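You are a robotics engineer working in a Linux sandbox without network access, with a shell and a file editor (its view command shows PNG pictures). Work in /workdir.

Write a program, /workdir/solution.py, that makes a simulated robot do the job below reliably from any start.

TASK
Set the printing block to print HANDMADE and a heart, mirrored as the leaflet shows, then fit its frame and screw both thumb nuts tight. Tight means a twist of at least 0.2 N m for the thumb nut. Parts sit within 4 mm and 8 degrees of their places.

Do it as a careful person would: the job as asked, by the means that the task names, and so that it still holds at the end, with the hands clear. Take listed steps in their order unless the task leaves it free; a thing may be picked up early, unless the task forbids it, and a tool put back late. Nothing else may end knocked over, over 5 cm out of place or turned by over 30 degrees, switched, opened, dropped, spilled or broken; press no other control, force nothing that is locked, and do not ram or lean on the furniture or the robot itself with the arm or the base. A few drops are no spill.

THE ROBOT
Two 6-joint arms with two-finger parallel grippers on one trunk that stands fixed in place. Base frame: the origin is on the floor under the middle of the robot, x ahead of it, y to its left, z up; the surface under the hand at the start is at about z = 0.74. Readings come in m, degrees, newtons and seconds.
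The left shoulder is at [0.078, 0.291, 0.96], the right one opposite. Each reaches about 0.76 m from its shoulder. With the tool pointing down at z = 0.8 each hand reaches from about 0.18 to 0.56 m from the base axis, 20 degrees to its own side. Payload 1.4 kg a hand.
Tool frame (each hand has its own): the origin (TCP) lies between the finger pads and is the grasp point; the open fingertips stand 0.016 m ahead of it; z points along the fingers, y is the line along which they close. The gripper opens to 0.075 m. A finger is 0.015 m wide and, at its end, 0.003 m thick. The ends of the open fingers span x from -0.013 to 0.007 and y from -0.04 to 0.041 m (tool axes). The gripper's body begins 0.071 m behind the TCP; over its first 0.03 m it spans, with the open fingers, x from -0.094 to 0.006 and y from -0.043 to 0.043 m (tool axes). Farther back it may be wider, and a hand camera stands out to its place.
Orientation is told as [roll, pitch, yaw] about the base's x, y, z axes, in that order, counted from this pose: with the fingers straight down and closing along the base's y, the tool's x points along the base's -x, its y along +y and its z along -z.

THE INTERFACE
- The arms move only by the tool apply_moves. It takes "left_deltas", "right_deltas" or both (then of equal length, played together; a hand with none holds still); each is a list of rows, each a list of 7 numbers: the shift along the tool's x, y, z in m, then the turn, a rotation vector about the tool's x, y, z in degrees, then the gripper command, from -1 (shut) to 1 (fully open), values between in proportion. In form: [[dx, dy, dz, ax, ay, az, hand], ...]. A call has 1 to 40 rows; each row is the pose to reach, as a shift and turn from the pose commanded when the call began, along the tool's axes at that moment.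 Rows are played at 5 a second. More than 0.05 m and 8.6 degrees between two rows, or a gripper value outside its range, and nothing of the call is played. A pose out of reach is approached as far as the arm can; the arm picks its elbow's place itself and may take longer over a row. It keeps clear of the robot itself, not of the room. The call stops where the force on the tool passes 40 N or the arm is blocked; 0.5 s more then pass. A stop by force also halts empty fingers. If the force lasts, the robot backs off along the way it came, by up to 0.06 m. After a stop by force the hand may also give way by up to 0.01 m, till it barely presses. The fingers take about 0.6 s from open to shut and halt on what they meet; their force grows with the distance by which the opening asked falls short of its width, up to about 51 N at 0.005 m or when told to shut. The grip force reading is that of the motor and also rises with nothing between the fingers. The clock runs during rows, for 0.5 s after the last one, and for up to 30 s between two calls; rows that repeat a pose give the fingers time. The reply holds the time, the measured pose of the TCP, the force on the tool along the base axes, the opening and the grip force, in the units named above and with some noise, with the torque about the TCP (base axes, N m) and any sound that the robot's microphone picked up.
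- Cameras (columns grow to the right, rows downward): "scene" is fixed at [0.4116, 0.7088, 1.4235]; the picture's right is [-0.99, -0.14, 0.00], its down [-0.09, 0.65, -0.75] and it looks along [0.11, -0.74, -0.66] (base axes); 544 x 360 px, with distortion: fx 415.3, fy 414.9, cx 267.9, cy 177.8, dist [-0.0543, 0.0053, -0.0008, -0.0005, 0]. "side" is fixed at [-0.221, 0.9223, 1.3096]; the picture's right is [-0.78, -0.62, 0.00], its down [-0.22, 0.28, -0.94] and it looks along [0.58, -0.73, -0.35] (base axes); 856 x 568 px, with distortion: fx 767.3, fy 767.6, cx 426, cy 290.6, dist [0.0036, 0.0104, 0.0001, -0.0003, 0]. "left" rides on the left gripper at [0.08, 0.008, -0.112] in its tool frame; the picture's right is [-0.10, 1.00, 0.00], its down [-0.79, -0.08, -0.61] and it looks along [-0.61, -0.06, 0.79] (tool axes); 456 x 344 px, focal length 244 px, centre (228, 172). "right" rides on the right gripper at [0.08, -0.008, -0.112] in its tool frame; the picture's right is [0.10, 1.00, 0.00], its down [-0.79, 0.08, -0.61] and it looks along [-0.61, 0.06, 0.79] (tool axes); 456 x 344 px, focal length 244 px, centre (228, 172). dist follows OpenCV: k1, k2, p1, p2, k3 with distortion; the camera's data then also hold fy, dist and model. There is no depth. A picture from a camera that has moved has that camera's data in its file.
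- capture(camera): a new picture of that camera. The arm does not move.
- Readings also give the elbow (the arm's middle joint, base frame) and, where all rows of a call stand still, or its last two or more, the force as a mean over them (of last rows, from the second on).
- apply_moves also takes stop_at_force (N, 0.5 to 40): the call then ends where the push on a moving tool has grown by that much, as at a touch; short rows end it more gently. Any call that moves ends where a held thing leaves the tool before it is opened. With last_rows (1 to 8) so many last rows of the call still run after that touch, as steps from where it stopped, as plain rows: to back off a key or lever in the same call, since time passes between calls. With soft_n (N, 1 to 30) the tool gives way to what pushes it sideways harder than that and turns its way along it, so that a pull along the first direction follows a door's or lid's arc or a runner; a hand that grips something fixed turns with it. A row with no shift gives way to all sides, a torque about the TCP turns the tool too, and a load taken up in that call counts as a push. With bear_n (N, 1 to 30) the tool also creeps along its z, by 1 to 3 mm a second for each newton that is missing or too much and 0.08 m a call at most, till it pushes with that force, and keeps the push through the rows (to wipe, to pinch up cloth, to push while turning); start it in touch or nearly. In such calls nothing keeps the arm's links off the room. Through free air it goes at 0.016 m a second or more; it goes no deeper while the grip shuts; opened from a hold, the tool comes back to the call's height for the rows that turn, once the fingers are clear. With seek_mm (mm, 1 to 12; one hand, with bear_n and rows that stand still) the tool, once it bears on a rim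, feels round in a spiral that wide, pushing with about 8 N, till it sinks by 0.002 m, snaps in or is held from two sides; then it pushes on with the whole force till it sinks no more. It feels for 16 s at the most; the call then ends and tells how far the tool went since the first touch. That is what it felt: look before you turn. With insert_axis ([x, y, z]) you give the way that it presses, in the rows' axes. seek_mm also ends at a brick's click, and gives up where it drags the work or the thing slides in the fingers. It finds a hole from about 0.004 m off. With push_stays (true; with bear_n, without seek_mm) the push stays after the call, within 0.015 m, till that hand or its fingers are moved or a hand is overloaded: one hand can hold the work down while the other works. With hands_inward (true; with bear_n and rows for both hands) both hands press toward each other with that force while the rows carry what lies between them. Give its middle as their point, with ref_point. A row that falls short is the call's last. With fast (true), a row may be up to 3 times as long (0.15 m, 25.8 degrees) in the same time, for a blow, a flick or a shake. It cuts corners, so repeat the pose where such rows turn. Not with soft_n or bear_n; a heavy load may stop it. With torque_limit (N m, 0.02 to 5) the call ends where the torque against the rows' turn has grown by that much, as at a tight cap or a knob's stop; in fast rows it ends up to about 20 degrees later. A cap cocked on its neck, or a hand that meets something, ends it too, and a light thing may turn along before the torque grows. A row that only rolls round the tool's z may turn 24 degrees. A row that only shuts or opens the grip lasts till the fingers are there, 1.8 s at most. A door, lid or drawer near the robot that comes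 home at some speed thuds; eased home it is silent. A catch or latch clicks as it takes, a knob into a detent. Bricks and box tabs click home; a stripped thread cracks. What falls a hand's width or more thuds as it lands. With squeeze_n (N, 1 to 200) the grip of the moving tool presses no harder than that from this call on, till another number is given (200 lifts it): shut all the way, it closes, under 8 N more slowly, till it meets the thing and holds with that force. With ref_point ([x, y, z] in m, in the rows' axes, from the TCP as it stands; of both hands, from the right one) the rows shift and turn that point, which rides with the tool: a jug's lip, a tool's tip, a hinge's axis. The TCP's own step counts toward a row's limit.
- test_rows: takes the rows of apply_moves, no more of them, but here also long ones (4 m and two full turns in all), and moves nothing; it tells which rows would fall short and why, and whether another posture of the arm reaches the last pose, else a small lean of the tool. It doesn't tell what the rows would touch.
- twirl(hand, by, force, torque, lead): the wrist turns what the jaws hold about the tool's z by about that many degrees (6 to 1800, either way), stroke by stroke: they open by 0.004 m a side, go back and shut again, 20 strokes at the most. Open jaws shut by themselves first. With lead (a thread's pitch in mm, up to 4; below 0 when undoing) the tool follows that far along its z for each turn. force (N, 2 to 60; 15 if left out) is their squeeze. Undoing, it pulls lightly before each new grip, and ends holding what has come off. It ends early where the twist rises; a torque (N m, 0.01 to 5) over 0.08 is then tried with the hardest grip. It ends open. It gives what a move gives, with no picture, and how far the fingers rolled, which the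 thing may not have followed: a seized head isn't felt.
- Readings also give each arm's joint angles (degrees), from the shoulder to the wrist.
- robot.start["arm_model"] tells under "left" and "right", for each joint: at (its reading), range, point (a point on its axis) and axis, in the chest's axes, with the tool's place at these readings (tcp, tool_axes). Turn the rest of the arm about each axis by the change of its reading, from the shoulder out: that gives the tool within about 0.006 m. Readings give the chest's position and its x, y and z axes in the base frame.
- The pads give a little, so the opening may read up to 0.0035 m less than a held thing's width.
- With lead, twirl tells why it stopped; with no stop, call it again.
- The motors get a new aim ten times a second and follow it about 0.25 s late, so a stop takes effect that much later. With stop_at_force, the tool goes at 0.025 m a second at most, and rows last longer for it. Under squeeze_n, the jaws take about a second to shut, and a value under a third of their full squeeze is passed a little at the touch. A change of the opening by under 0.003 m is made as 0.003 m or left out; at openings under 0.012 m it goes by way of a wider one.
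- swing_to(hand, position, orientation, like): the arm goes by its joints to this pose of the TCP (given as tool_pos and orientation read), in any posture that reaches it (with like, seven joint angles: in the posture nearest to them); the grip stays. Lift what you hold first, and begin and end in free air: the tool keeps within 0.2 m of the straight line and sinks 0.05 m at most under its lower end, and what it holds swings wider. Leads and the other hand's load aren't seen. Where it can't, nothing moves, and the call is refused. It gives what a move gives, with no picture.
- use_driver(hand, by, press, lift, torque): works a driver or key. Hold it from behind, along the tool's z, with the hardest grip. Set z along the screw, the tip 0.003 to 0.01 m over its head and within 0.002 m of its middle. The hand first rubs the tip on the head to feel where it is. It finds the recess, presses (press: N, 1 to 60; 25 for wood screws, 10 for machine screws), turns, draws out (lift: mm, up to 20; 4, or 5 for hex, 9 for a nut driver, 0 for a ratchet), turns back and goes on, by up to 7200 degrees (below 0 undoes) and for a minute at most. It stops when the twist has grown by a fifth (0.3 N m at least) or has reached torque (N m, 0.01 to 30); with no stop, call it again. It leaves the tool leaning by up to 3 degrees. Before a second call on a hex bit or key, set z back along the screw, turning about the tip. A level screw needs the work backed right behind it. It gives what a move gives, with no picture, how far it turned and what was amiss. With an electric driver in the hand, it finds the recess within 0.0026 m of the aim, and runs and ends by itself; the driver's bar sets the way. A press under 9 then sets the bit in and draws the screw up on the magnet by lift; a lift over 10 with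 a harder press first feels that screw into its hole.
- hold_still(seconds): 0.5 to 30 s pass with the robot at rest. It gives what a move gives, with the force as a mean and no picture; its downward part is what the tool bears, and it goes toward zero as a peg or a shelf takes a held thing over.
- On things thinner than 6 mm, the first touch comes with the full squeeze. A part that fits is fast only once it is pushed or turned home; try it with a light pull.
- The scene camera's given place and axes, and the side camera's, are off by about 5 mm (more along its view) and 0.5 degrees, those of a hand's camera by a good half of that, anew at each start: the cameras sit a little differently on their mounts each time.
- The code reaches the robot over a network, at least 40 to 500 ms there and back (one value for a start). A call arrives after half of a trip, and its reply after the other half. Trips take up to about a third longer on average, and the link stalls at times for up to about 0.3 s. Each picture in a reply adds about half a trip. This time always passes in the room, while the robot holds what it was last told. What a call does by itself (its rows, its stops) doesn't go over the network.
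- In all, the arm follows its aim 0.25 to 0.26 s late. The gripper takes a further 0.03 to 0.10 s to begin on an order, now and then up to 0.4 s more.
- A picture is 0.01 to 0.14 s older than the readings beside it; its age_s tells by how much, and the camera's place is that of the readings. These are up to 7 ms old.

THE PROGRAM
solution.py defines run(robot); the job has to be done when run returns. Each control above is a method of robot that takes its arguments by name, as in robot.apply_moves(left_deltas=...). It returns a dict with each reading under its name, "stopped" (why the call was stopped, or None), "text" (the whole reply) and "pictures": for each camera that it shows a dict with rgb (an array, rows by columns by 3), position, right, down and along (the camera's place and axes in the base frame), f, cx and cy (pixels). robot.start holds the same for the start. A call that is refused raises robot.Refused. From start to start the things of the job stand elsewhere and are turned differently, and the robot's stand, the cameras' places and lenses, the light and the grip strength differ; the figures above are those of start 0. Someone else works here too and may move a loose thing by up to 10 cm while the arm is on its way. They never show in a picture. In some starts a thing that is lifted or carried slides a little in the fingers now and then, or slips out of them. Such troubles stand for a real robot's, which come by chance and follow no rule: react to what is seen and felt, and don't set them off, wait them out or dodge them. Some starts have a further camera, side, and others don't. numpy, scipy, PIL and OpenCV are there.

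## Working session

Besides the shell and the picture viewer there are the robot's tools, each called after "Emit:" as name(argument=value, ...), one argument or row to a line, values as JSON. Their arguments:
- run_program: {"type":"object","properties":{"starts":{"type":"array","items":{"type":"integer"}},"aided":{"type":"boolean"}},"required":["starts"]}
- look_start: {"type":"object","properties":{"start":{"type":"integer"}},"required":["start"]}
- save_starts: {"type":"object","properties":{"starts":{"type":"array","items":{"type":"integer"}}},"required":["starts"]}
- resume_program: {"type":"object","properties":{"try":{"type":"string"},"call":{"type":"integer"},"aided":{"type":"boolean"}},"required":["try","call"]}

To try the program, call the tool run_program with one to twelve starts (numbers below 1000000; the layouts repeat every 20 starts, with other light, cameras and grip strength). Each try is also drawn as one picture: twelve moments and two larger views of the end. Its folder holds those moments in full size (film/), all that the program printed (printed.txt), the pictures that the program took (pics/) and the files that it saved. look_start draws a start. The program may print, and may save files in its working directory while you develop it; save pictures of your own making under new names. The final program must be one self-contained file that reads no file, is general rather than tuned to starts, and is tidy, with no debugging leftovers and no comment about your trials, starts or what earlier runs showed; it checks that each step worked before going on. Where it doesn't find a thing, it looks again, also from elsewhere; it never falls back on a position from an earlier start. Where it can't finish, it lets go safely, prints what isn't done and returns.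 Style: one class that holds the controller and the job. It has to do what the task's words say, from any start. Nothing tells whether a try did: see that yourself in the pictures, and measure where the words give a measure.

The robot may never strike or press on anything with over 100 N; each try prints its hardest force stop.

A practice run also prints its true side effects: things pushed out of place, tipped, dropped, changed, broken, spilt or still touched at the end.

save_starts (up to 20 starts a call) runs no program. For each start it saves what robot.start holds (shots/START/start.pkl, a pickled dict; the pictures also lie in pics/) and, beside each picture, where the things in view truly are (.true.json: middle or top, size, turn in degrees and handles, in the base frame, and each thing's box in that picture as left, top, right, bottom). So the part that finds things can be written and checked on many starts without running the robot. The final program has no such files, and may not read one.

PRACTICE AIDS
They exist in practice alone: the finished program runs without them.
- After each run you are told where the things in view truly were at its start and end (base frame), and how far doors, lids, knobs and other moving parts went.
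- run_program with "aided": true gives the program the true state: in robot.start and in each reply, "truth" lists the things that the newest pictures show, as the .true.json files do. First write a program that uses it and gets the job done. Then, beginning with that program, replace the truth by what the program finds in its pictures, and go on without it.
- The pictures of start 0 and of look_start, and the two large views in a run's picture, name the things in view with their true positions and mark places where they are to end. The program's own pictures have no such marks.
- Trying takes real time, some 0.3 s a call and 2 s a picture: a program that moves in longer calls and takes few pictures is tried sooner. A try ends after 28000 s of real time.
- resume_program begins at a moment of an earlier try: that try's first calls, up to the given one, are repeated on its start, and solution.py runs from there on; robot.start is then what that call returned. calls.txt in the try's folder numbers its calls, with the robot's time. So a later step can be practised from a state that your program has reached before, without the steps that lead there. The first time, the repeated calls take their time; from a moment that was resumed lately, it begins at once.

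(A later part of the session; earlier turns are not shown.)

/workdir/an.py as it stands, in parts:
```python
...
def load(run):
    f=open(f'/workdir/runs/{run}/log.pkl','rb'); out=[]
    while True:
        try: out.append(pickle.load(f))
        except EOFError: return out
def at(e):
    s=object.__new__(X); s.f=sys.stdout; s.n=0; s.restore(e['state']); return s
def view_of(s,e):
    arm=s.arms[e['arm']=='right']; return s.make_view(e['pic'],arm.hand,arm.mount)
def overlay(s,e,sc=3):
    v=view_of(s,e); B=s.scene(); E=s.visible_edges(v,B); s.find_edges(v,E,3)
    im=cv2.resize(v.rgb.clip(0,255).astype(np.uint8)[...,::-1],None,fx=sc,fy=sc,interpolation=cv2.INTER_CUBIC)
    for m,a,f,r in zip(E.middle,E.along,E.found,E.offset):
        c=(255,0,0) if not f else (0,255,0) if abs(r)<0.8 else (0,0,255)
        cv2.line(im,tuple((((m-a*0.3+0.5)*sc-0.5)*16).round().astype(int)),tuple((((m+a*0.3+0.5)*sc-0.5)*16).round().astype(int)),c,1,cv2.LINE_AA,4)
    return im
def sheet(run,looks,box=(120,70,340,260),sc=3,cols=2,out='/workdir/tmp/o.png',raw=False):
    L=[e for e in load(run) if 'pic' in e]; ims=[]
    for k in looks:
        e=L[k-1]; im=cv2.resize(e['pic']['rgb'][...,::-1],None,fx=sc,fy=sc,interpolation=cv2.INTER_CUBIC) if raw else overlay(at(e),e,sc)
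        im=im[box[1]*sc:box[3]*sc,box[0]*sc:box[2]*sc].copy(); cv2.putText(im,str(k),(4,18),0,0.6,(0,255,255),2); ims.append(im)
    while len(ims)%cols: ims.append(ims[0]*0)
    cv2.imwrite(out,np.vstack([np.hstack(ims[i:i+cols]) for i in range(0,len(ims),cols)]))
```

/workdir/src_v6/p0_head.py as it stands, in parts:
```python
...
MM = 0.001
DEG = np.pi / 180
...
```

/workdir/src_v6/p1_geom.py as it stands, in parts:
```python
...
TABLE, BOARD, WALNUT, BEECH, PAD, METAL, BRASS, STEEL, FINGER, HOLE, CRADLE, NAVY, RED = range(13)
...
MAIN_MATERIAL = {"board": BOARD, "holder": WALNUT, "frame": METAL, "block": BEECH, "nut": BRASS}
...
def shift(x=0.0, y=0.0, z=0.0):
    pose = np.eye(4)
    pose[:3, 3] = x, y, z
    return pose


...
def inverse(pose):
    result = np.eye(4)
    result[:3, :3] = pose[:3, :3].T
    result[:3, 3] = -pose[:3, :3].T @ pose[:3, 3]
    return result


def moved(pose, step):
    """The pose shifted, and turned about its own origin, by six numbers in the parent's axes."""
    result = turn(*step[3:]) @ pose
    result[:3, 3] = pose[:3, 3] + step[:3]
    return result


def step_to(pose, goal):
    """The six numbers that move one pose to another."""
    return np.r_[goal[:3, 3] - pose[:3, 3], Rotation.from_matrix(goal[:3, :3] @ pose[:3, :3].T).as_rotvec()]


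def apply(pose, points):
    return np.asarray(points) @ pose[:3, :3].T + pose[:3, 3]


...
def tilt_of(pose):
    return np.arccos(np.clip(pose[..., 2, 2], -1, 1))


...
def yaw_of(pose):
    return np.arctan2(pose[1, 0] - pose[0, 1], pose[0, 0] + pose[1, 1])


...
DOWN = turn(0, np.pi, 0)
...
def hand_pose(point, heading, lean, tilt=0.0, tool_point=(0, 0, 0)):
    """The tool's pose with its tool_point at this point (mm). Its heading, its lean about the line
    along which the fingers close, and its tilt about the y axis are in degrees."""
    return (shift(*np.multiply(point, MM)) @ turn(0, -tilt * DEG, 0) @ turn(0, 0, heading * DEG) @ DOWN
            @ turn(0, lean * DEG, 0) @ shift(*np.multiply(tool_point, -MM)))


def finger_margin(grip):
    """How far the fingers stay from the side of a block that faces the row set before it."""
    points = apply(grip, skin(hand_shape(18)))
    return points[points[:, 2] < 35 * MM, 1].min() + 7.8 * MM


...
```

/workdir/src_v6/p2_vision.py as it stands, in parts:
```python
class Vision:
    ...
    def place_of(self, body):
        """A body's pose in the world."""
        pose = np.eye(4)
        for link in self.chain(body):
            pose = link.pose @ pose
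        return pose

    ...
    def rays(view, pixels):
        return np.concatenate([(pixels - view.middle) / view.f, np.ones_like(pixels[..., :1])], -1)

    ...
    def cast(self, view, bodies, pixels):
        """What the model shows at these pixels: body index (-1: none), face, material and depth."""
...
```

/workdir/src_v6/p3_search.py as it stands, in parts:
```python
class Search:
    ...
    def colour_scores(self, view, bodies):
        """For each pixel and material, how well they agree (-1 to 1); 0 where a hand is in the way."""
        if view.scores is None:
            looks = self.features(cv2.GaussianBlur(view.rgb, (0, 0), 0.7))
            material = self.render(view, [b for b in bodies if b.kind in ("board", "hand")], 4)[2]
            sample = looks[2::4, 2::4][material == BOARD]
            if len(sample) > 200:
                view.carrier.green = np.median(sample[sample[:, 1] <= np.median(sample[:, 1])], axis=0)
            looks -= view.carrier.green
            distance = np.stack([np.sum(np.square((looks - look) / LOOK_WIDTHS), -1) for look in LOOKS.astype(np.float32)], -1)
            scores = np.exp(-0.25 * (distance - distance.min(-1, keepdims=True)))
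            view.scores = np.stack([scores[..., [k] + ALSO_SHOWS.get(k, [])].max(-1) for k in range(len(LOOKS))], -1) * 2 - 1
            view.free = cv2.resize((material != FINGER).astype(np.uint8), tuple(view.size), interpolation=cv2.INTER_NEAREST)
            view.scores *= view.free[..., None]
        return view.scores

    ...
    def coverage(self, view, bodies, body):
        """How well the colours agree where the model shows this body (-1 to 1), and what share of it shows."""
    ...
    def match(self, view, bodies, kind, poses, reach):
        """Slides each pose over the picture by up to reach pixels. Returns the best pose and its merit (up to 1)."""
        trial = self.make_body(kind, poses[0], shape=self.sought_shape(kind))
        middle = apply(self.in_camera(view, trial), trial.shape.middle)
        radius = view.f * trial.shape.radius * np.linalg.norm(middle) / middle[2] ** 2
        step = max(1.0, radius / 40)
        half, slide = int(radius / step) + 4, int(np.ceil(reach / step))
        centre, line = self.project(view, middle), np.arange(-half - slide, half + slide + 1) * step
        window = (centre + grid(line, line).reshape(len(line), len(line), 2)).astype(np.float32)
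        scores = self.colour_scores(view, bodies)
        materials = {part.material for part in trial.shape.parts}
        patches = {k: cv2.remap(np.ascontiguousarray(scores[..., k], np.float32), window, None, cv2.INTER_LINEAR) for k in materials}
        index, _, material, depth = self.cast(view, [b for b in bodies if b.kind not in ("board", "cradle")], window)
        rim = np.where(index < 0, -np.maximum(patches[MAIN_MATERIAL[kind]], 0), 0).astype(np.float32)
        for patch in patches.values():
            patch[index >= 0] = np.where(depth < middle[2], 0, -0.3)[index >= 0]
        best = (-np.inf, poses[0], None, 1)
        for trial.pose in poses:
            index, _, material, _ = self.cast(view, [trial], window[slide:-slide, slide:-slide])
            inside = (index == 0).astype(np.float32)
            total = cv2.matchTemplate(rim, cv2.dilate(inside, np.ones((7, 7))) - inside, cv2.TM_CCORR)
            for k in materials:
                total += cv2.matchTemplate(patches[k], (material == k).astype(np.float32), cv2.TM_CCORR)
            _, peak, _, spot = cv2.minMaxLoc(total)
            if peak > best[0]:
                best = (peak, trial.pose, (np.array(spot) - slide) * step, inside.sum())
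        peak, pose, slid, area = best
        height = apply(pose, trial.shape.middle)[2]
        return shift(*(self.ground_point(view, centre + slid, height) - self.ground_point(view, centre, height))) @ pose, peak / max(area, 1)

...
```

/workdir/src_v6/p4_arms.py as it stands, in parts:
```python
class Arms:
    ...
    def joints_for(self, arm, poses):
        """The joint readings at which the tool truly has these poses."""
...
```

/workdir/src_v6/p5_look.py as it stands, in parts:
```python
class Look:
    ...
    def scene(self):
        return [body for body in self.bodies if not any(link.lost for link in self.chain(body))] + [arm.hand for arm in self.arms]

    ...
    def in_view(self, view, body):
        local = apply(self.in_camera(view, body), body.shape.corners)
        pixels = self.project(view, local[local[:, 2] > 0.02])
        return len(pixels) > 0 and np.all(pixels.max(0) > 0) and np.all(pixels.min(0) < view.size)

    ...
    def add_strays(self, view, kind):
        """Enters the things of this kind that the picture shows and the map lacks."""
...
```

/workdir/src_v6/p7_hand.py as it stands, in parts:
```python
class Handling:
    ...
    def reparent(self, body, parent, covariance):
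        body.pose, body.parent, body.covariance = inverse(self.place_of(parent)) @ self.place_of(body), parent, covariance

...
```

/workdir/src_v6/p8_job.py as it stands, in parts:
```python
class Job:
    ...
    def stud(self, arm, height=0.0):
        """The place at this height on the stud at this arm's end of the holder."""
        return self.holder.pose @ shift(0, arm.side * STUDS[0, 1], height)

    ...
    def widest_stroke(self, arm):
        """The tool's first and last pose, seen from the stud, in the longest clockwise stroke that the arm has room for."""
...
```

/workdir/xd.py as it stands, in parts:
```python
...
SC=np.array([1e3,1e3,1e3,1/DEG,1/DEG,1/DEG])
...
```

```bash
cd /workdir && cat > t26.py <<'E'
exec(open('an.py').read())
def pick(run,ns):
    L=[e for e in load(run) if 'pic' in e]
    return [e for e in L if e['n'] in ns]
ims=[]
for run,ns in (('034_start104',(261,265,274,286)),('034_start108',(413,418))):
    for e in pick(run,ns):
        im=overlay(at(e),e,3)[150:600,380:980].copy(); cv2.putText(im,run[-3:]+' '+str(e['n']),(4,18),0,0.6,(0,255,255),2); ims.append(im)
cv2.imwrite('tmp/o.png',np.vstack([np.hstack(ims[i:i+2]) for i in range(0,6,2)]))
for k in range(100,112):
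    L=[e for e in load(f'034_start{k}') if e.get('step')]
    s=at(L[-4])
    out=[]
    for arm in s.arms:
        arm.aim=s.joints_for(arm,s.stud(arm)@hand_pose((0,0,50),0,0))
        f,l=s.widest_stroke(arm)
        P=np.array([s.stud(arm)@moved(f,sh*step_to(f,l)) for sh in np.linspace(0,1,9)])
        J=s.joints_for(arm,P)/DEG
        out+=[arm.name,'lean',round(tilt_of(f@DOWN)/DEG),'from',round(yaw_of(f@DOWN)/DEG),'to',round(yaw_of(l@DOWN)/DEG),'bend',J[:,2].round()]
    print(k,*out)
E
python3 t26.py
```

```text
100 left lean 20 from 70 to -100 bend [71. 77. 81. 84. 85. 84. 82. 78. 73.] right lean 20 from 120 to -50 bend [42. 50. 57. 60. 62. 61. 57. 52. 44.]
101 left lean 20 from 60 to -110 bend [61. 67. 72. 74. 75. 73. 69. 64. 57.] right lean 20 from 110 to -60 bend [54. 61. 66. 69. 70. 69. 65. 60. 52.]
102 left lean 20 from 70 to -100 bend [75. 80. 84. 86. 86. 85. 82. 78. 73.] right lean 20 from 120 to -50 bend [44. 52. 58. 62. 63. 61. 57. 51. 43.]
103 left lean 20 from 60 to -110 bend [69. 75. 80. 82. 83. 82. 79. 74. 69.] right lean 20 from 110 to -60 bend [57. 64. 69. 72. 74. 73. 70. 65. 59.]
104 left lean 20 from 70 to -100 bend [67. 72. 77. 80. 81. 81. 78. 74. 68.] right lean 20 from 120 to -50 bend [51. 58. 64. 68. 70. 69. 66. 61. 54.]
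105 left lean 20 from 60 to -110 bend [71. 77. 81. 83. 83. 82. 79. 74. 68.] right lean 20 from 110 to -60 bend [50. 58. 63. 67. 68. 66. 63. 57. 49.]
106 left lean 20 from 70 to -100 bend [61. 68. 73. 76. 77. 76. 73. 68. 62.] right lean 20 from 120 to -50 bend [49. 57. 63. 67. 68. 68. 65. 60. 53.]
107 left lean 20 from 70 to -100 bend [66. 72. 77. 80. 81. 79. 76. 72. 66.] right lean 20 from 110 to -50 bend [32. 42. 49. 52. 53. 51. 47. 39. 28.]
108 left lean 20 from 70 to -100 bend [67. 73. 77. 80. 81. 80. 78. 73. 67.] right lean 20 from 100 to -40 bend [28. 38. 45. 48. 50. 49. 46. 40. 31.]
109 left lean 20 from 70 to -100 bend [73. 78. 82. 84. 85. 84. 81. 77. 72.] right lean 20 from 120 to -50 bend [37. 46. 53. 58. 59. 58. 54. 48. 39.]
110 left lean 20 from 70 to -100 bend [76. 81. 85. 88. 89. 88. 85. 81. 76.] right lean 20 from 120 to -50 bend [37. 46. 53. 58. 59. 58. 55. 49. 40.]
111 left lean 20 from 70 to -100 bend [68. 74. 78. 81. 83. 82. 79. 75. 70.] right lean 20 from 120 to -50 bend [53. 60. 65. 69. 70. 69. 66. 60. 54.]
```

View /workdir/tmp/o.png

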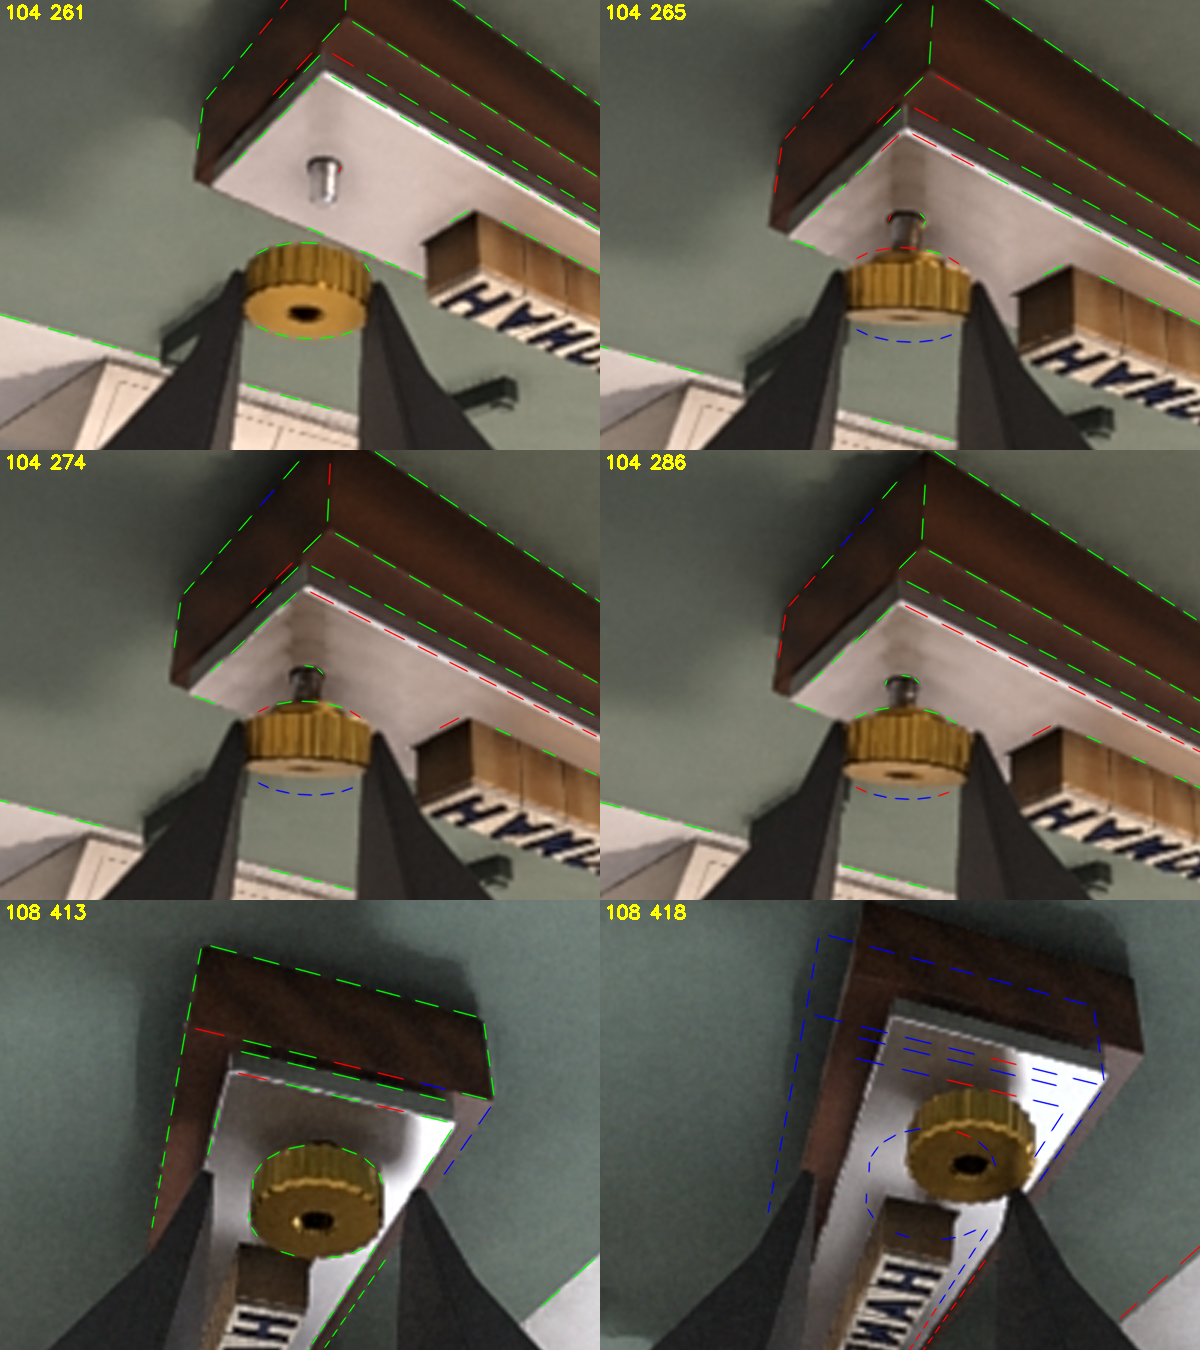

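```bash
cd /workdir && cat > t27.py <<'E'
exec(open('an.py').read())
import glob,re,os
runs=sorted(os.path.basename(p) for p in glob.glob('runs/033_*')+glob.glob('runs/034_*'))
for run in runs:
    L=[e for e in load(run) if 'pic' in e]; out=[]; last=None; nuts=[]
    for e in L:
        s=at(e); arm=s.arms[e['arm']=='right']
        h=arm.held
        if h and h.kind=='block' and last!=h.letter:
            out.append('%s%s %.1f'%(h.letter[0],arm.name[0],finger_margin(inverse(h.pose))*1e3))
        last=h and h.letter
        if h and h.kind=='nut': nuts.append('%.1f'%h.agreement)
    print(run[-3:],' '.join(out),'| nuts',' '.join(nuts))
print()
for run in runs:
    T=open(f'runs/{run}/trace.txt').read().split('STEP screw')
    for part in T[1:3]:
        fw=[];bk=[]
        for m in re.finditer(r'move (\w) (\d+) t\d+ miss \[([^\]]*)\] open ([\d.]+)',part):
            if int(m[2])>=11 and int(m[2])<20:
                v=np.array(m[3].split(),float)[:3]
                (fw if float(m[4])<30 else bk).append(v)
        if fw: print(run[-3:],part[5:10],len(fw),'fw mean',np.mean(fw,0),'max %.1f'%np.linalg.norm(fw,axis=1).max(),'back mean',np.mean(bk,0),'max %.1f'%np.linalg.norm(bk,axis=1).max())
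E
python3 t27.py
```

```text
t43 Hr -5.8 Hl 4.4 Al 4.2 Nl 3.1 Dl 5.0 Mr 0.7 Ml 3.4 Ar 2.9 Dr 2.3 Dl 2.4 Er 4.8 hl 3.4 | nuts 1.0 1.0 1.0 1.0
t45 Hr -6.5 Hl 4.1 Al 3.7 Nl 4.4 Dl 5.1 Mr 1.4 Ar 3.8 Al 3.8 Dr 2.2 Dl 3.7 Er 3.7 El 3.5 hl 3.5 | nuts 1.0 1.0 1.0 1.0 1.0 0.9
t52 Hr 3.7 Al 3.1 Nl 4.3 Dl 4.0 Ml 5.6 Ar 1.1 Al 4.2 Dr 2.9 Dl 2.5 Er 3.4 El 2.3 hl 2.5 | nuts 1.0 0.9 1.0 0.9 1.0
t58 Hr -5.8 Hl 2.7 Al 3.0 Nl 2.5 Dl 5.1 Mr 1.7 Ar 2.9 Al 3.9 Dr 3.9 Dl 3.1 Er 4.2 El 1.7 hl 3.2 | nuts 1.0 1.0 1.0 1.0
100 Hr -6.5 Hl 3.5 Al 3.0 Nl 3.4 Dl 1.6 Ml 2.8 Ar 5.2 Al 4.0 Dr 3.6 Dl 4.0 Er 4.0 El 3.9 hl 4.0 | nuts 1.0 1.0 1.0 1.0
101 Hr -7.0 Hl 5.3 Al 3.8 Nl 6.3 Dl 2.8 Mr 0.1 Ml 3.0 Ar 1.5 Dr 2.1 Dl 4.0 Er 3.9 El 2.2 hl 1.0 | nuts 1.0 1.0 1.0 1.0
102 Hr 1.5 Al 2.3 Nl 4.2 Dl 3.7 Ml -0.2 Ml 3.2 Ar 3.1 Al 4.5 Dr 3.4 Dl 4.4 Er 4.1 El 3.2 hl 3.4 | nuts 1.0 1.0 1.0 1.0
103 Hr -6.9 Hl 5.9 Al 4.5 Nl 2.8 Dl 2.9 Mr 1.3 Ar 3.1 Dr 4.4 Dl 2.3 Er 0.9 hl 4.0 | nuts 1.0 1.0 1.0 1.0
104 Hr 3.8 Al 2.2 Nl 2.6 Dl 3.6 Mr 1.0 Ar 2.7 Dr 2.6 Dl 3.0 Er 4.7 El 2.8 hl 5.2 | nuts 1.0 1.0 1.0 0.1 0.3 0.3 0.3 0.3 0.4 0.4 0.1 1.0 1.0
105 Hr -6.6 Hl 4.1 Al 4.1 Nl 2.8 Dl 4.4 Mr 3.5 Ar 4.3 Al 3.7 Dr 2.4 Dl 5.7 Er 3.8 El 3.5 hl 3.8 | nuts 1.0 1.0 1.0 1.0
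106 Hr 3.7 Al 3.4 Nl -6.0 Nl 3.7 Dl 4.1 Mr 3.0 Ar 3.0 Al 3.6 Dr 2.7 Dl 2.9 Er 4.6 El 3.1 hl 4.0 | nuts 1.0 1.0 1.0 1.0
107 Hr -5.4 Hl 2.9 Al 2.9 Nl -6.6 Nl 2.9 Dl 3.6 Ml 0.6 Ml 4.5 Ar 4.0 Al 2.4 Dr 3.4 Dl 3.4 Er 2.5 El 2.9 hl 4.4 | nuts 1.0 0.9 1.0 1.0
108 Hr -7.2 Hl 2.8 Al 2.2 Nl 3.7 Dl 3.6 Mr 2.2 Ml 3.2 Ar 1.6 Al 2.1 Dr -5.8 Dr 3.6 Dl 1.9 Er 3.4 El 1.4 hl 3.3 | nuts 1.0 1.0 1.0 1.0
109 Hr -6.6 Hl 4.7 Al 4.3 Nl 4.1 Dl 4.8 Ml 1.8 Ar 2.2 Al 3.5 Dr 4.1 Dl 3.8 Er 3.3 El 3.6 hl 2.2 | nuts 1.0 1.0 1.0 1.0 1.0 1.0 1.0
110 Hr -6.8 Hl 6.0 Al 3.5 Nl 3.5 Dl 2.9 Ml 4.1 Ar 2.5 Al 3.1 Dr 3.1 Dl 4.0 Er 3.4 El 3.1 hl 4.0 | nuts 1.0 1.0 1.0 1.0
111 Hr -3.5 Al 1.6 Nl 2.3 Dl 4.3 Mr 2.9 Ar 3.2 Dr 3.8 Dl 2.3 Dl 5.1 Er 1.9 El 2.4 hl 3.2 | nuts 1.0 1.0 1.0 1.0

t43 left  13 fw mean [ 0.9  1.1 -1.1] max 3.2 back mean [-0.1  0.2 -0. ] max 3.2
t43 right 13 fw mean [ 0.4 -0.  -0.5] max 2.1 back mean [-0.1  0.2  0. ] max 3.0
t45 left  13 fw mean [ 0.4  1.1 -0.9] max 2.2 back mean [ 0.   0.  -0.3] max 3.1
t45 right 13 fw mean [ 0.2 -1.1 -0.8] max 2.1 back mean [ 0.   0.2 -0. ] max 2.4
t52 left  14 fw mean [ 0.4  0.6 -0.7] max 4.0 back mean [-0.1  0.1 -0.1] max 1.0
t52 right 13 fw mean [ 0.5 -1.1 -0.4] max 2.2 back mean [-0.2 -0.1  0.2] max 3.4
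t58 left  13 fw mean [ 0.9  0.5 -1. ] max 2.5 back mean [-0.2  0.2 -0.1] max 3.1
t58 right 13 fw mean [ 0.6 -1.8 -0.5] max 3.1 back mean [-0.1  0.2  0.1] max 2.2
100 left  13 fw mean [ 0.7  0.9 -0.4] max 2.9 back mean [-0.   0.2 -0.1] max 3.3
101 left  13 fw mean [ 0.5  1.1 -1. ] max 3.2 back mean [-0.2  0.2 -0. ] max 2.3
101 right 13 fw mean [-0.4 -1.3 -0.5] max 2.9 back mean [-0.   0.2 -0.2] max 1.8
102 left  13 fw mean [ 0.7  1.3 -0.5] max 2.9 back mean [ 0.1  0.2 -0.1] max 1.4
102 right 13 fw mean [ 0.2 -0.8 -0.9] max 2.8 back mean [-0.1  0.2  0.2] max 2.9
103 left  13 fw mean [ 0.9  1.4 -1. ] max 3.9 back mean [0.1 0.1 0.1] max 2.3
103 right 13 fw mean [ 1.  -0.6 -0.7] max 2.5 back mean [-0.2  0.2 -0.1] max 2.5
104 left  13 fw mean [ 0.6  0.5 -0.4] max 1.7 back mean [-0.1  0.4 -0.1] max 3.0
104 right 14 fw mean [ 0.7 -1.5 -0.9] max 6.6 back mean [-0.2 -0.   0.2] max 2.8
105 left  13 fw mean [-0.1  0.8 -1. ] max 2.4 back mean [-0.   0.2 -0.3] max 3.0
105 right 13 fw mean [ 0.8 -0.7 -0.4] max 2.1 back mean [-0.1  0.1  0.2] max 2.1
106 left  13 fw mean [ 0.4  1.5 -1. ] max 3.3 back mean [-0.1  0.3 -0.1] max 3.6
106 right 14 fw mean [ 1.1 -1.5 -0.7] max 9.1 back mean [ 0.1 -0.1  0.3] max 2.8
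107 left  13 fw mean [ 1.   1.3 -0.7] max 3.0 back mean [-0.2  0.2 -0.1] max 2.9
107 right 4 fw mean [ 0.9 -2.1 -1.2] max 3.8 back mean [0.4 0.5 0.8] max 5.0
108 left  13 fw mean [ 0.1  0.9 -0.6] max 2.8 back mean [-0.3  0.5 -0.2] max 4.5
108 right 1 fw mean [1.3 0.1 0.1] max 1.3 back mean [1.3 0.2 2.8] max 7.0
109 left  13 fw mean [ 0.4  0.9 -0.6] max 2.7 back mean [ 0.2  0.2 -0.3] max 3.4
109 right 13 fw mean [ 0.7 -1.7 -0.2] max 3.7 back mean [-0.3  0.1  0.1] max 3.3
110 left  13 fw mean [-0.1  1.3 -0.5] max 2.4 back mean [-0.1  0.2 -0.1] max 3.1
110 right 13 fw mean [ 0.7 -0.4 -1. ] max 3.0 back mean [-0.2 -0.   0.3] max 3.1
111 left  13 fw mean [-0.   1.4 -0.8] max 3.0 back mean [-0.2  0.4 -0.1] max 3.4
```

```bash
cd /workdir && for s in 106 104; do awk '/STEP screw the right/,/STEP check the fin/' runs/034_start$s/trace.txt | grep -E "move r (1[1-9]) .* open 2|NUT|TWIST" | cut -c1-150 | head -40; done
```

```text
355 NUT [  -0.  -110.    35.2    0.    -0.    -0. ] 15 1.0  holder [476.9  64.4  -0.7]
362 NUT [  -0.  -110.    35.2    0.    -0.     0. ] 15 0.95  holder [477.   64.4  -0.7]
364   move r 17 t859 miss [ 1.1 -0.9 -0.2  0.  -0.1  0.3] open 23.7 F [-7. -5. -3.] Tz 0.04  
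367 NUT [  -0.  -110.    34.9    0.    -0.    -0. ] 15 0.95  holder [477.   64.4  -0.6]
369   move r 17 t873 miss [ 1.1 -0.8 -1.4 -0.4 -0.2 -0.2] open 24.1 F [-5. -5.  1.] Tz 0.06  
372 NUT [  -0.  -110.    34.4    0.    -0.    -0. ] 14 1.0  holder [477.   64.4  -0.6]
374   move r 17 t887 miss [ 1.5 -1.3 -0.3 -0.5 -0.3  0.2] open 23.8 F [-7. -6. -0.] Tz 0.07  
377 NUT [  -0. -110.   34.    0.   -0.   -0.] 14 0.94  holder [477.1  64.2  -0.6]
379   move r 17 t900 miss [ 0.7 -1.6 -1.8 -0.4  0.  -0.1] open 23.7 F [5. 4. 2.] Tz 0.07  
382 NUT [  -0.  -110.    33.5    0.    -0.    -0. ] 15 0.94  holder [476.9  64.1  -0.6]
384   move r 17 t914 miss [ 0.9 -1.7 -1.3 -0.6 -0.2  0.1] open 24.1 F [-7. -6.  0.] Tz 0.08  
387 NUT [  -0. -110.   33.    0.   -0.   -0.] 15 0.87  holder [477.   64.2  -0.7]
389   move r 17 t928 miss [ 0.9 -1.6 -0.7 -0.4 -0.2  0.2] open 23.7 F [6. 4. 4.] Tz 0.09  
392 NUT [  -0.  -110.    32.5    0.    -0.    -0. ] 15 0.87  holder [476.9  64.1  -0.7]
394   move r 17 t942 miss [ 1.  -1.4 -0.4 -0.6 -0.3  0.1] open 23.7 F [ 0. -2.  2.] Tz 0.08  
397 NUT [  -0.  -110.    32.2    0.    -0.    -0. ] 15 0.73  holder [476.9  64.1  -0.7]
399   move r 17 t955 miss [ 0.3 -0.8 -1.1 -0.4  0.2  0.2] open 24.1 F [-7. -7. -2.] Tz 0.05  
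402 NUT [  -0.  -110.    31.6    0.    -0.    -0. ] 14 0.85  holder [476.9  64.   -0.7]
404   move r 17 t968 miss [ 0.4 -0.9 -0.8 -0.4  0.   0.2] open 23.5 F [-5. -5.  0.] Tz 0.08  
407 NUT [  -0. -110.   31.    0.   -0.   -0.] 14 0.79  holder [476.8  64.2  -0.7]
409   move r 17 t982 miss [ 0.5 -1.1 -1.  -0.4  0.   0.1] open 23.7 F [-7. -7. -1.] Tz 0.05  
412 NUT [  -0.  -110.    30.5    0.    -0.    -0. ] 14 0.83  holder [476.9  64.2  -0.7]
414   move r 17 t995 miss [ 0.4 -1.1 -0.8 -0.5 -0.  -0.2] open 24.1 F [-5. -5.  0.] Tz 0.01  
417 NUT [  -0. -110.   30.    0.   -0.   -0.] 14 0.77  holder [476.9  64.1  -0.8]
419   move r 17 t1008 miss [ 0.9 -1.5 -0.4 -0.6 -0.4  0. ] open 23.4 F [7. 4. 2.] Tz 0.07  
422 NUT [  -0.  -110.    29.5    0.    -0.    -0. ] 16 0.81  holder [476.9  64.1  -0.8]
427 NUT [  -0.  -110.    29.3    0.    -0.    -0. ] 16 0.69  holder [476.8  64.2  -0.7]
429   move r 17 t1032 miss [0. 0. 0. 0. 0. 0.] open 23.5 F [-8. -2. -2.] Tz -0.14 stopped in row 6 (right hand): the torque grew by the amount asked; 
432 NUT [  -0.  -110.    29.4    0.    -0.    -0. ] 14 0.85  holder [477.1  64.2  -0.7]
440 TWIST 0.39
401 NUT [   0.  -110.    35.4    0.     0.    -0. ] 14 0.94  holder [476.5  51.1   0.5]
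410 NUT [   0.  -110.    35.4    0.    -0.    -0. ] 15 0.95  holder [476.6  50.8   0.6]
412   move r 17 t917 miss [ 1.1 -0.9 -0.7 -0.6 -0.1 -0.3] open 23.5 F [-7. -6. -3.] Tz 0.07  
415 NUT [  -0.  -110.    34.9    0.    -0.    -0. ] 16 0.9  holder [476.6  51.    0.6]
417   move r 17 t929 miss [ 0.  -0.3 -0.8 -0.2 -0.2  0.1] open 24.0 F [-6. -6. -0.] Tz 0.11  
420 NUT [  -0.  -110.    34.5    0.    -0.    -0. ] 17 0.9  holder [476.6  50.8   0.6]
422   move r 17 t944 miss [-0.  -0.2 -1.5 -0.6 -0.3  0.1] open 24.0 F [7. 4. 4.] Tz 0.06  
425 NUT [  -0. -110.   34.    0.   -0.   -0.] 15 0.94  holder [476.6  50.8   0.6]
427   move r 17 t957 miss [ 0.  -0.8 -1.2 -0.4 -0.4  0.3] open 23.6 F [-5. -5. -2.] Tz 0.06  
430 NUT [  -0.  -110.    33.6    0.    -0.    -0. ] 15 1.0  holder [476.6  50.8   0.5]
432   move r 17 t971 miss [ 0.6 -1.  -1.9 -0.3 -0.3  0.2] open 24.0 F [-7. -6. -2.] Tz 0.06  
435 NUT [  -0. -110.   33.    0.   -0.   -0.] 15 0.88  holder [476.6  50.7   0.5]
437   move r 17 t985 miss [ 0.6 -1.8 -0.7 -0.7 -0.4  0.1] open 23.6 F [-7. -6. -1.] Tz 0.05  
440 NUT [  -0.  -110.    32.7    0.    -0.    -0. ] 15 0.88  holder [476.6  50.7   0.5]
442   move r 17 t997 miss [ 0.6 -1.5 -1.2 -0.5 -0.2  0.4] open 23.6 F [ 0. -2. -1.] Tz 0.09  
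445 NUT [  -0.  -110.    32.2    0.    -0.    -0. ] 16 0.94  holder [476.6  50.7   0.5]
447   move r 17 t1011 miss [ 1.  -2.  -1.6 -0.3 -0.1  0.6] open 24.1 F [-6. -6.  0.] Tz 0.1  
450 NUT [  -0.  -110.    31.6    0.    -0.    -0. ] 15 0.87  holder [476.6  50.6   0.5]
452   move r 17 t1025 miss [ 0.6 -1.7 -0.2 -0.5 -0.3  0.2] open 23.5 F [2. 0. 1.] Tz 0.08  
455 NUT [  -0.  -110.    31.3    0.    -0.    -0. ] 14 0.65  holder [476.7  50.5   0.5]
457   move r 17 t1038 miss [ 0.3 -1.2 -0.8 -0.4 -0.2  0.5] open 23.6 F [ 0. -1. -1.] Tz 0.05  
460 NUT [  -0.  -110.    30.9    0.    -0.    -0. ] 14 0.65  holder [476.7  50.4   0.4]
462   move r 17 t1051 miss [ 0.6 -1.5 -1.1 -0.8 -0.3  0.2] open 24.1 F [-1. -2.  1.] Tz 0.06  
465 NUT [  -0.  -110.    30.3    0.    -0.    -0. ] 14 0.92  holder [476.8  50.3   0.5]
467   move r 17 t1066 miss [ 1.  -2.2 -1.2 -0.7 -0.4  0.2] open 23.5 F [7. 4. 1.] Tz 0.1  
470 NUT [  -0.  -110.    29.8    0.    -0.    -0. ] 14 0.85  holder [476.7  50.3   0.5]
472   move r 17 t1079 miss [ 3.8 -5.4 -0.  -1.6 -1.   0.6] open 22.6 F [ 2. -1.  0.] Tz 0.12  
475 NUT [  -0.  -110.    29.5    0.    -0.    -0. ] 14 0.71  holder [476.8  50.3   0.5]
480 NUT [  -0.  -110.    29.5    0.    -0.    -0. ] 14 0.77  holder [476.7  50.2   0.4]
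486 TWIST 0.42000000000000004
```

```bash
cd /workdir && python3 - <<'E'
import re
def sub(f,a,b,n=1):
    s=open(f).read(); assert s.count(a)>=1,(f,a); assert n==0 or s.count(a)==n,(f,a,s.count(a)); open(f,'w').write(s.replace(a,b))
f='src/p3_search.py'
sub(f,'''            view.free = cv2.resize(''','''            glint = view.rgb[..., :2].min(-1) > 240
            view.scores[glint, BRASS] = np.maximum(view.scores[glint, BRASS], 0)
            view.free = cv2.resize(''')
sub(f,'''"""For each pixel and material, how well they agree (-1 to 1); 0 where a hand is in the way."""''',
 '''"""For each pixel and material, how well they agree (-1 to 1); 0 where a hand is in the way or brass may glint."""''')
sub(f,'''        patches = {k: cv2.remap(np.ascontiguousarray(scores[..., k], np.float32), window, None, cv2.INTER_LINEAR) for k in materials}
        index, _, material, depth = self.cast(view, [b for b in bodies if b.kind not in ("board", "cradle")], window)
        rim = np.where(index < 0, -np.maximum(patches[MAIN_MATERIAL[kind]], 0), 0).astype(np.float32)
        for patch in patches.values():
            patch[index >= 0] = np.where(depth < middle[2], 0, -0.3)[index >= 0]
''','''        patches = np.array([cv2.remap(np.ascontiguousarray(plane, np.float32), window, None, cv2.INTER_LINEAR) for plane in scores.transpose(2, 0, 1)])
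        index, _, material, depth = self.cast(view, [b for b in bodies if b.kind not in ("board", "cradle")], window)
        known, camera = index >= 0, view.carrier.pose @ view.mount
        heights = apply(camera, self.rays(view, window) * np.minimum(depth, 9)[..., None])[..., 2]
        hidden = known & (depth < middle[2]) & (heights > apply(trial.pose, trial.shape.corners)[:, 2].min() + 3 * MM)
        unexplained = np.maximum(-np.take_along_axis(patches, material[None], 0)[0], -0.3)
        patches[:, known] = np.minimum(patches, unexplained)[:, known]
        patches[:, hidden] = 0
        rim = -np.maximum(patches[MAIN_MATERIAL[kind]], 0)
''')
E
python3 build.py xd.py; cat t25.py
```

```text
# re-finding tests on logged pictures: lose a thing (and shift its map entry), then look
exec(open('/workdir/an.py').read())
import time
def test(run,kind):
    L=[e for e in load(run) if 'pic' in e]; tr=open(f'/workdir/runs/{run}/trace.txt').read().split('\n')
    n0=int([l for l in tr if 'STEP press' in l][0].split()[0]); good=[e for e in L if n0<e['n']<n0+20][-1]
    out=[]
    later=[e for e in L if e['n']>n0][:12]
    for e in later:
        s=at(e); g=at(good); arm=s.arms[e['arm']=='right']
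        g.arms=s.arms; s=g; v=s.make_view(e['pic'],arm.hand,arm.mount); arm.hand.covariance=spread(2,2,2,.4,.4,.4)
        if not s.register(v,.5): out.append('-'); continue
        b=getattr(s,kind); P=s.place_of(b)
        if s.coverage(v,s.scene(),b)[1]<.2 and kind=='frame' or not s.in_view(v,b): out.append('.'); continue
        if kind=='frame': s.reparent(b,None,None)
        b.pose=shift(.05,.03)@b.pose; b.lost=True; t=time.process_time()
        s.add_strays(v,kind)
        out.append('LOST' if b.lost else str((step_to(P,s.place_of(b))*SC).round().astype(int)[[0,1,2,5]]).replace(' ',','))
    print(run[-2:],kind,' '.join(out),'%.1fs'%(time.process_time()-t))
for run in sys.argv[1:]:
    for kind in ('holder','frame'): test(run,kind)
```

```bash
cd /workdir && cat > t28.py <<'E'
# re-finding tests on logged pictures of the assembled holder
exec(open('/workdir/an.py').read())
import time
def test(run,kind):
    L=[e for e in load(run) if 'pic' in e]; tr=open(f'/workdir/runs/{run}/trace.txt').read().split('\n')
    n0=int([l for l in tr if 'STEP press' in l][-1].split()[0]); n1=int([l for l in tr if 'STEP screw' in l][0].split()[0])
    later=[e for e in L if n0<e['n']<n1+12] if kind!='nut' else [e for e in L if n1-2<e['n']<n1+12]
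    later+=L[-1:]
    out=[]; t=time.process_time()
    for e in later:
        s=at(e); arm=s.arms[e['arm']=='right']
        if arm.held or not e['fitted']: continue
        v=view_of(s,e)
        for b in [getattr(s,kind)] if kind!='nut' else [b for b in s.bodies if b.kind=='nut' and b.parent is s.holder]:
            if not s.in_view(v,b): continue
            b.lost=False; P=s.place_of(b); keep=dict(vars(b))
            if s.coverage(v,s.scene(),b)[1]<{'nut':.7,'frame':.3,'holder':.15}[kind]: continue
            if kind!='holder': s.reparent(b,None,None)
            b.pose=shift(.05,.03)@b.pose; b.lost=True
            s.add_strays(v,kind)
            out.append('LOST' if b.lost else str((step_to(P,s.place_of(b))*SC).round().astype(int)[[0,1,2,5][:3+(kind!='nut')]]).replace(' ',',')+'S'*(b.parent is not None))
            vars(b).update(keep)
    print(run[-3:],kind,' '.join(out),'%.0fs'%(time.process_time()-t),flush=True)
for run in sys.argv[2:]:
    for kind in sys.argv[1].split(','): test('034_start'+run,kind)
E
(python3 t28.py nut,frame,holder 100 101 102 103 > tmp/a.txt 2>&1 & python3 t28.py nut,frame,holder 104 107 109 111 > tmp/b.txt 2>&1; wait); cat tmp/a.txt tmp/b.txt
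```

```text
100 nut [,5,,3,-4] [,30,102,-36] [,2,,7,-6] [,0,,0,-1]S [,2,,5,-4] [-6,,0,,7] 5s
100 frame LOST LOST LOST LOST LOST LOST LOST [3,0,0,0] 5s
100 holder LOST LOST LOST LOST LOST LOST LOST LOST 4s
101 nut [0,0,0]S LOST [0,0,0]S [0,0,1]S LOST [0,0,0]S [0,0,0]S 4s
101 frame LOST LOST LOST LOST LOST LOST LOST [3,0,0,0] 6s
101 holder LOST LOST [0,0,0,0] LOST LOST LOST LOST [0,4,0,0] 5s
102 nut [,0,,0,-3]S LOST [,3,,7,-6] [,0,,0,-2]S [,,0,122,-36] [,3,,6,-4] [0,0,1]S [0,0,0]S 6s
102 frame LOST LOST LOST LOST LOST LOST LOST [2,0,0,0] 6s
102 holder LOST LOST LOST [0,0,0,0] LOST LOST LOST [0,0,0,0] 4s
103 nut [,0,,0,-3]S LOST [,0,,0,-3]S [-2,,6,-5] LOST [,5,,8,-6] [0,0,0]S [0,0,0]S 6s
103 frame LOST LOST LOST LOST LOST LOST LOST [2,1,0,1] 8s
103 holder LOST LOST LOST LOST LOST LOST LOST [0,0,0,0] 4s
104 nut [,0,,0,-1]S LOST [,0,,0,-3]S [,0,,0,-2]S [,-7,125,-36] [,0,,0,-3]S [0,0,0]S [0,0,0]S 6s
104 frame LOST LOST LOST LOST LOST LOST LOST LOST LOST [3,0,0,0] 6s
104 holder LOST LOST LOST [0,0,0,0] LOST LOST [0,0,0,0] LOST LOST [,0,-4,,0,,0] 5s
107 nut [,0,,0,-2]S LOST [,2,,7,-6] [-1,,6,-5] LOST [,0,,0,-3]S [4,4,8] LOST 5s
107 frame LOST LOST LOST LOST LOST LOST LOST [,1,,2,-1,,0] 7s
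107 holder LOST LOST LOST LOST LOST LOST LOST LOST 4s
109 nut [,5,,3,-4] LOST [,0,,0,-3]S [,0,,0,-2]S LOST [0,0,1]S [0,0,0]S 5s
109 frame LOST LOST LOST LOST LOST LOST LOST [2,0,0,0] 5s
109 holder LOST LOST LOST LOST LOST LOST LOST [0,0,0,0] 4s
111 nut LOST [,4,,2,-4] [,0,,0,-3]S [,-9,133,-38] [,0,,0,-3]S 4s
111 frame LOST LOST LOST LOST LOST LOST LOST 4s
111 holder LOST LOST LOST LOST [0,0,0,0] LOST LOST 4s
```

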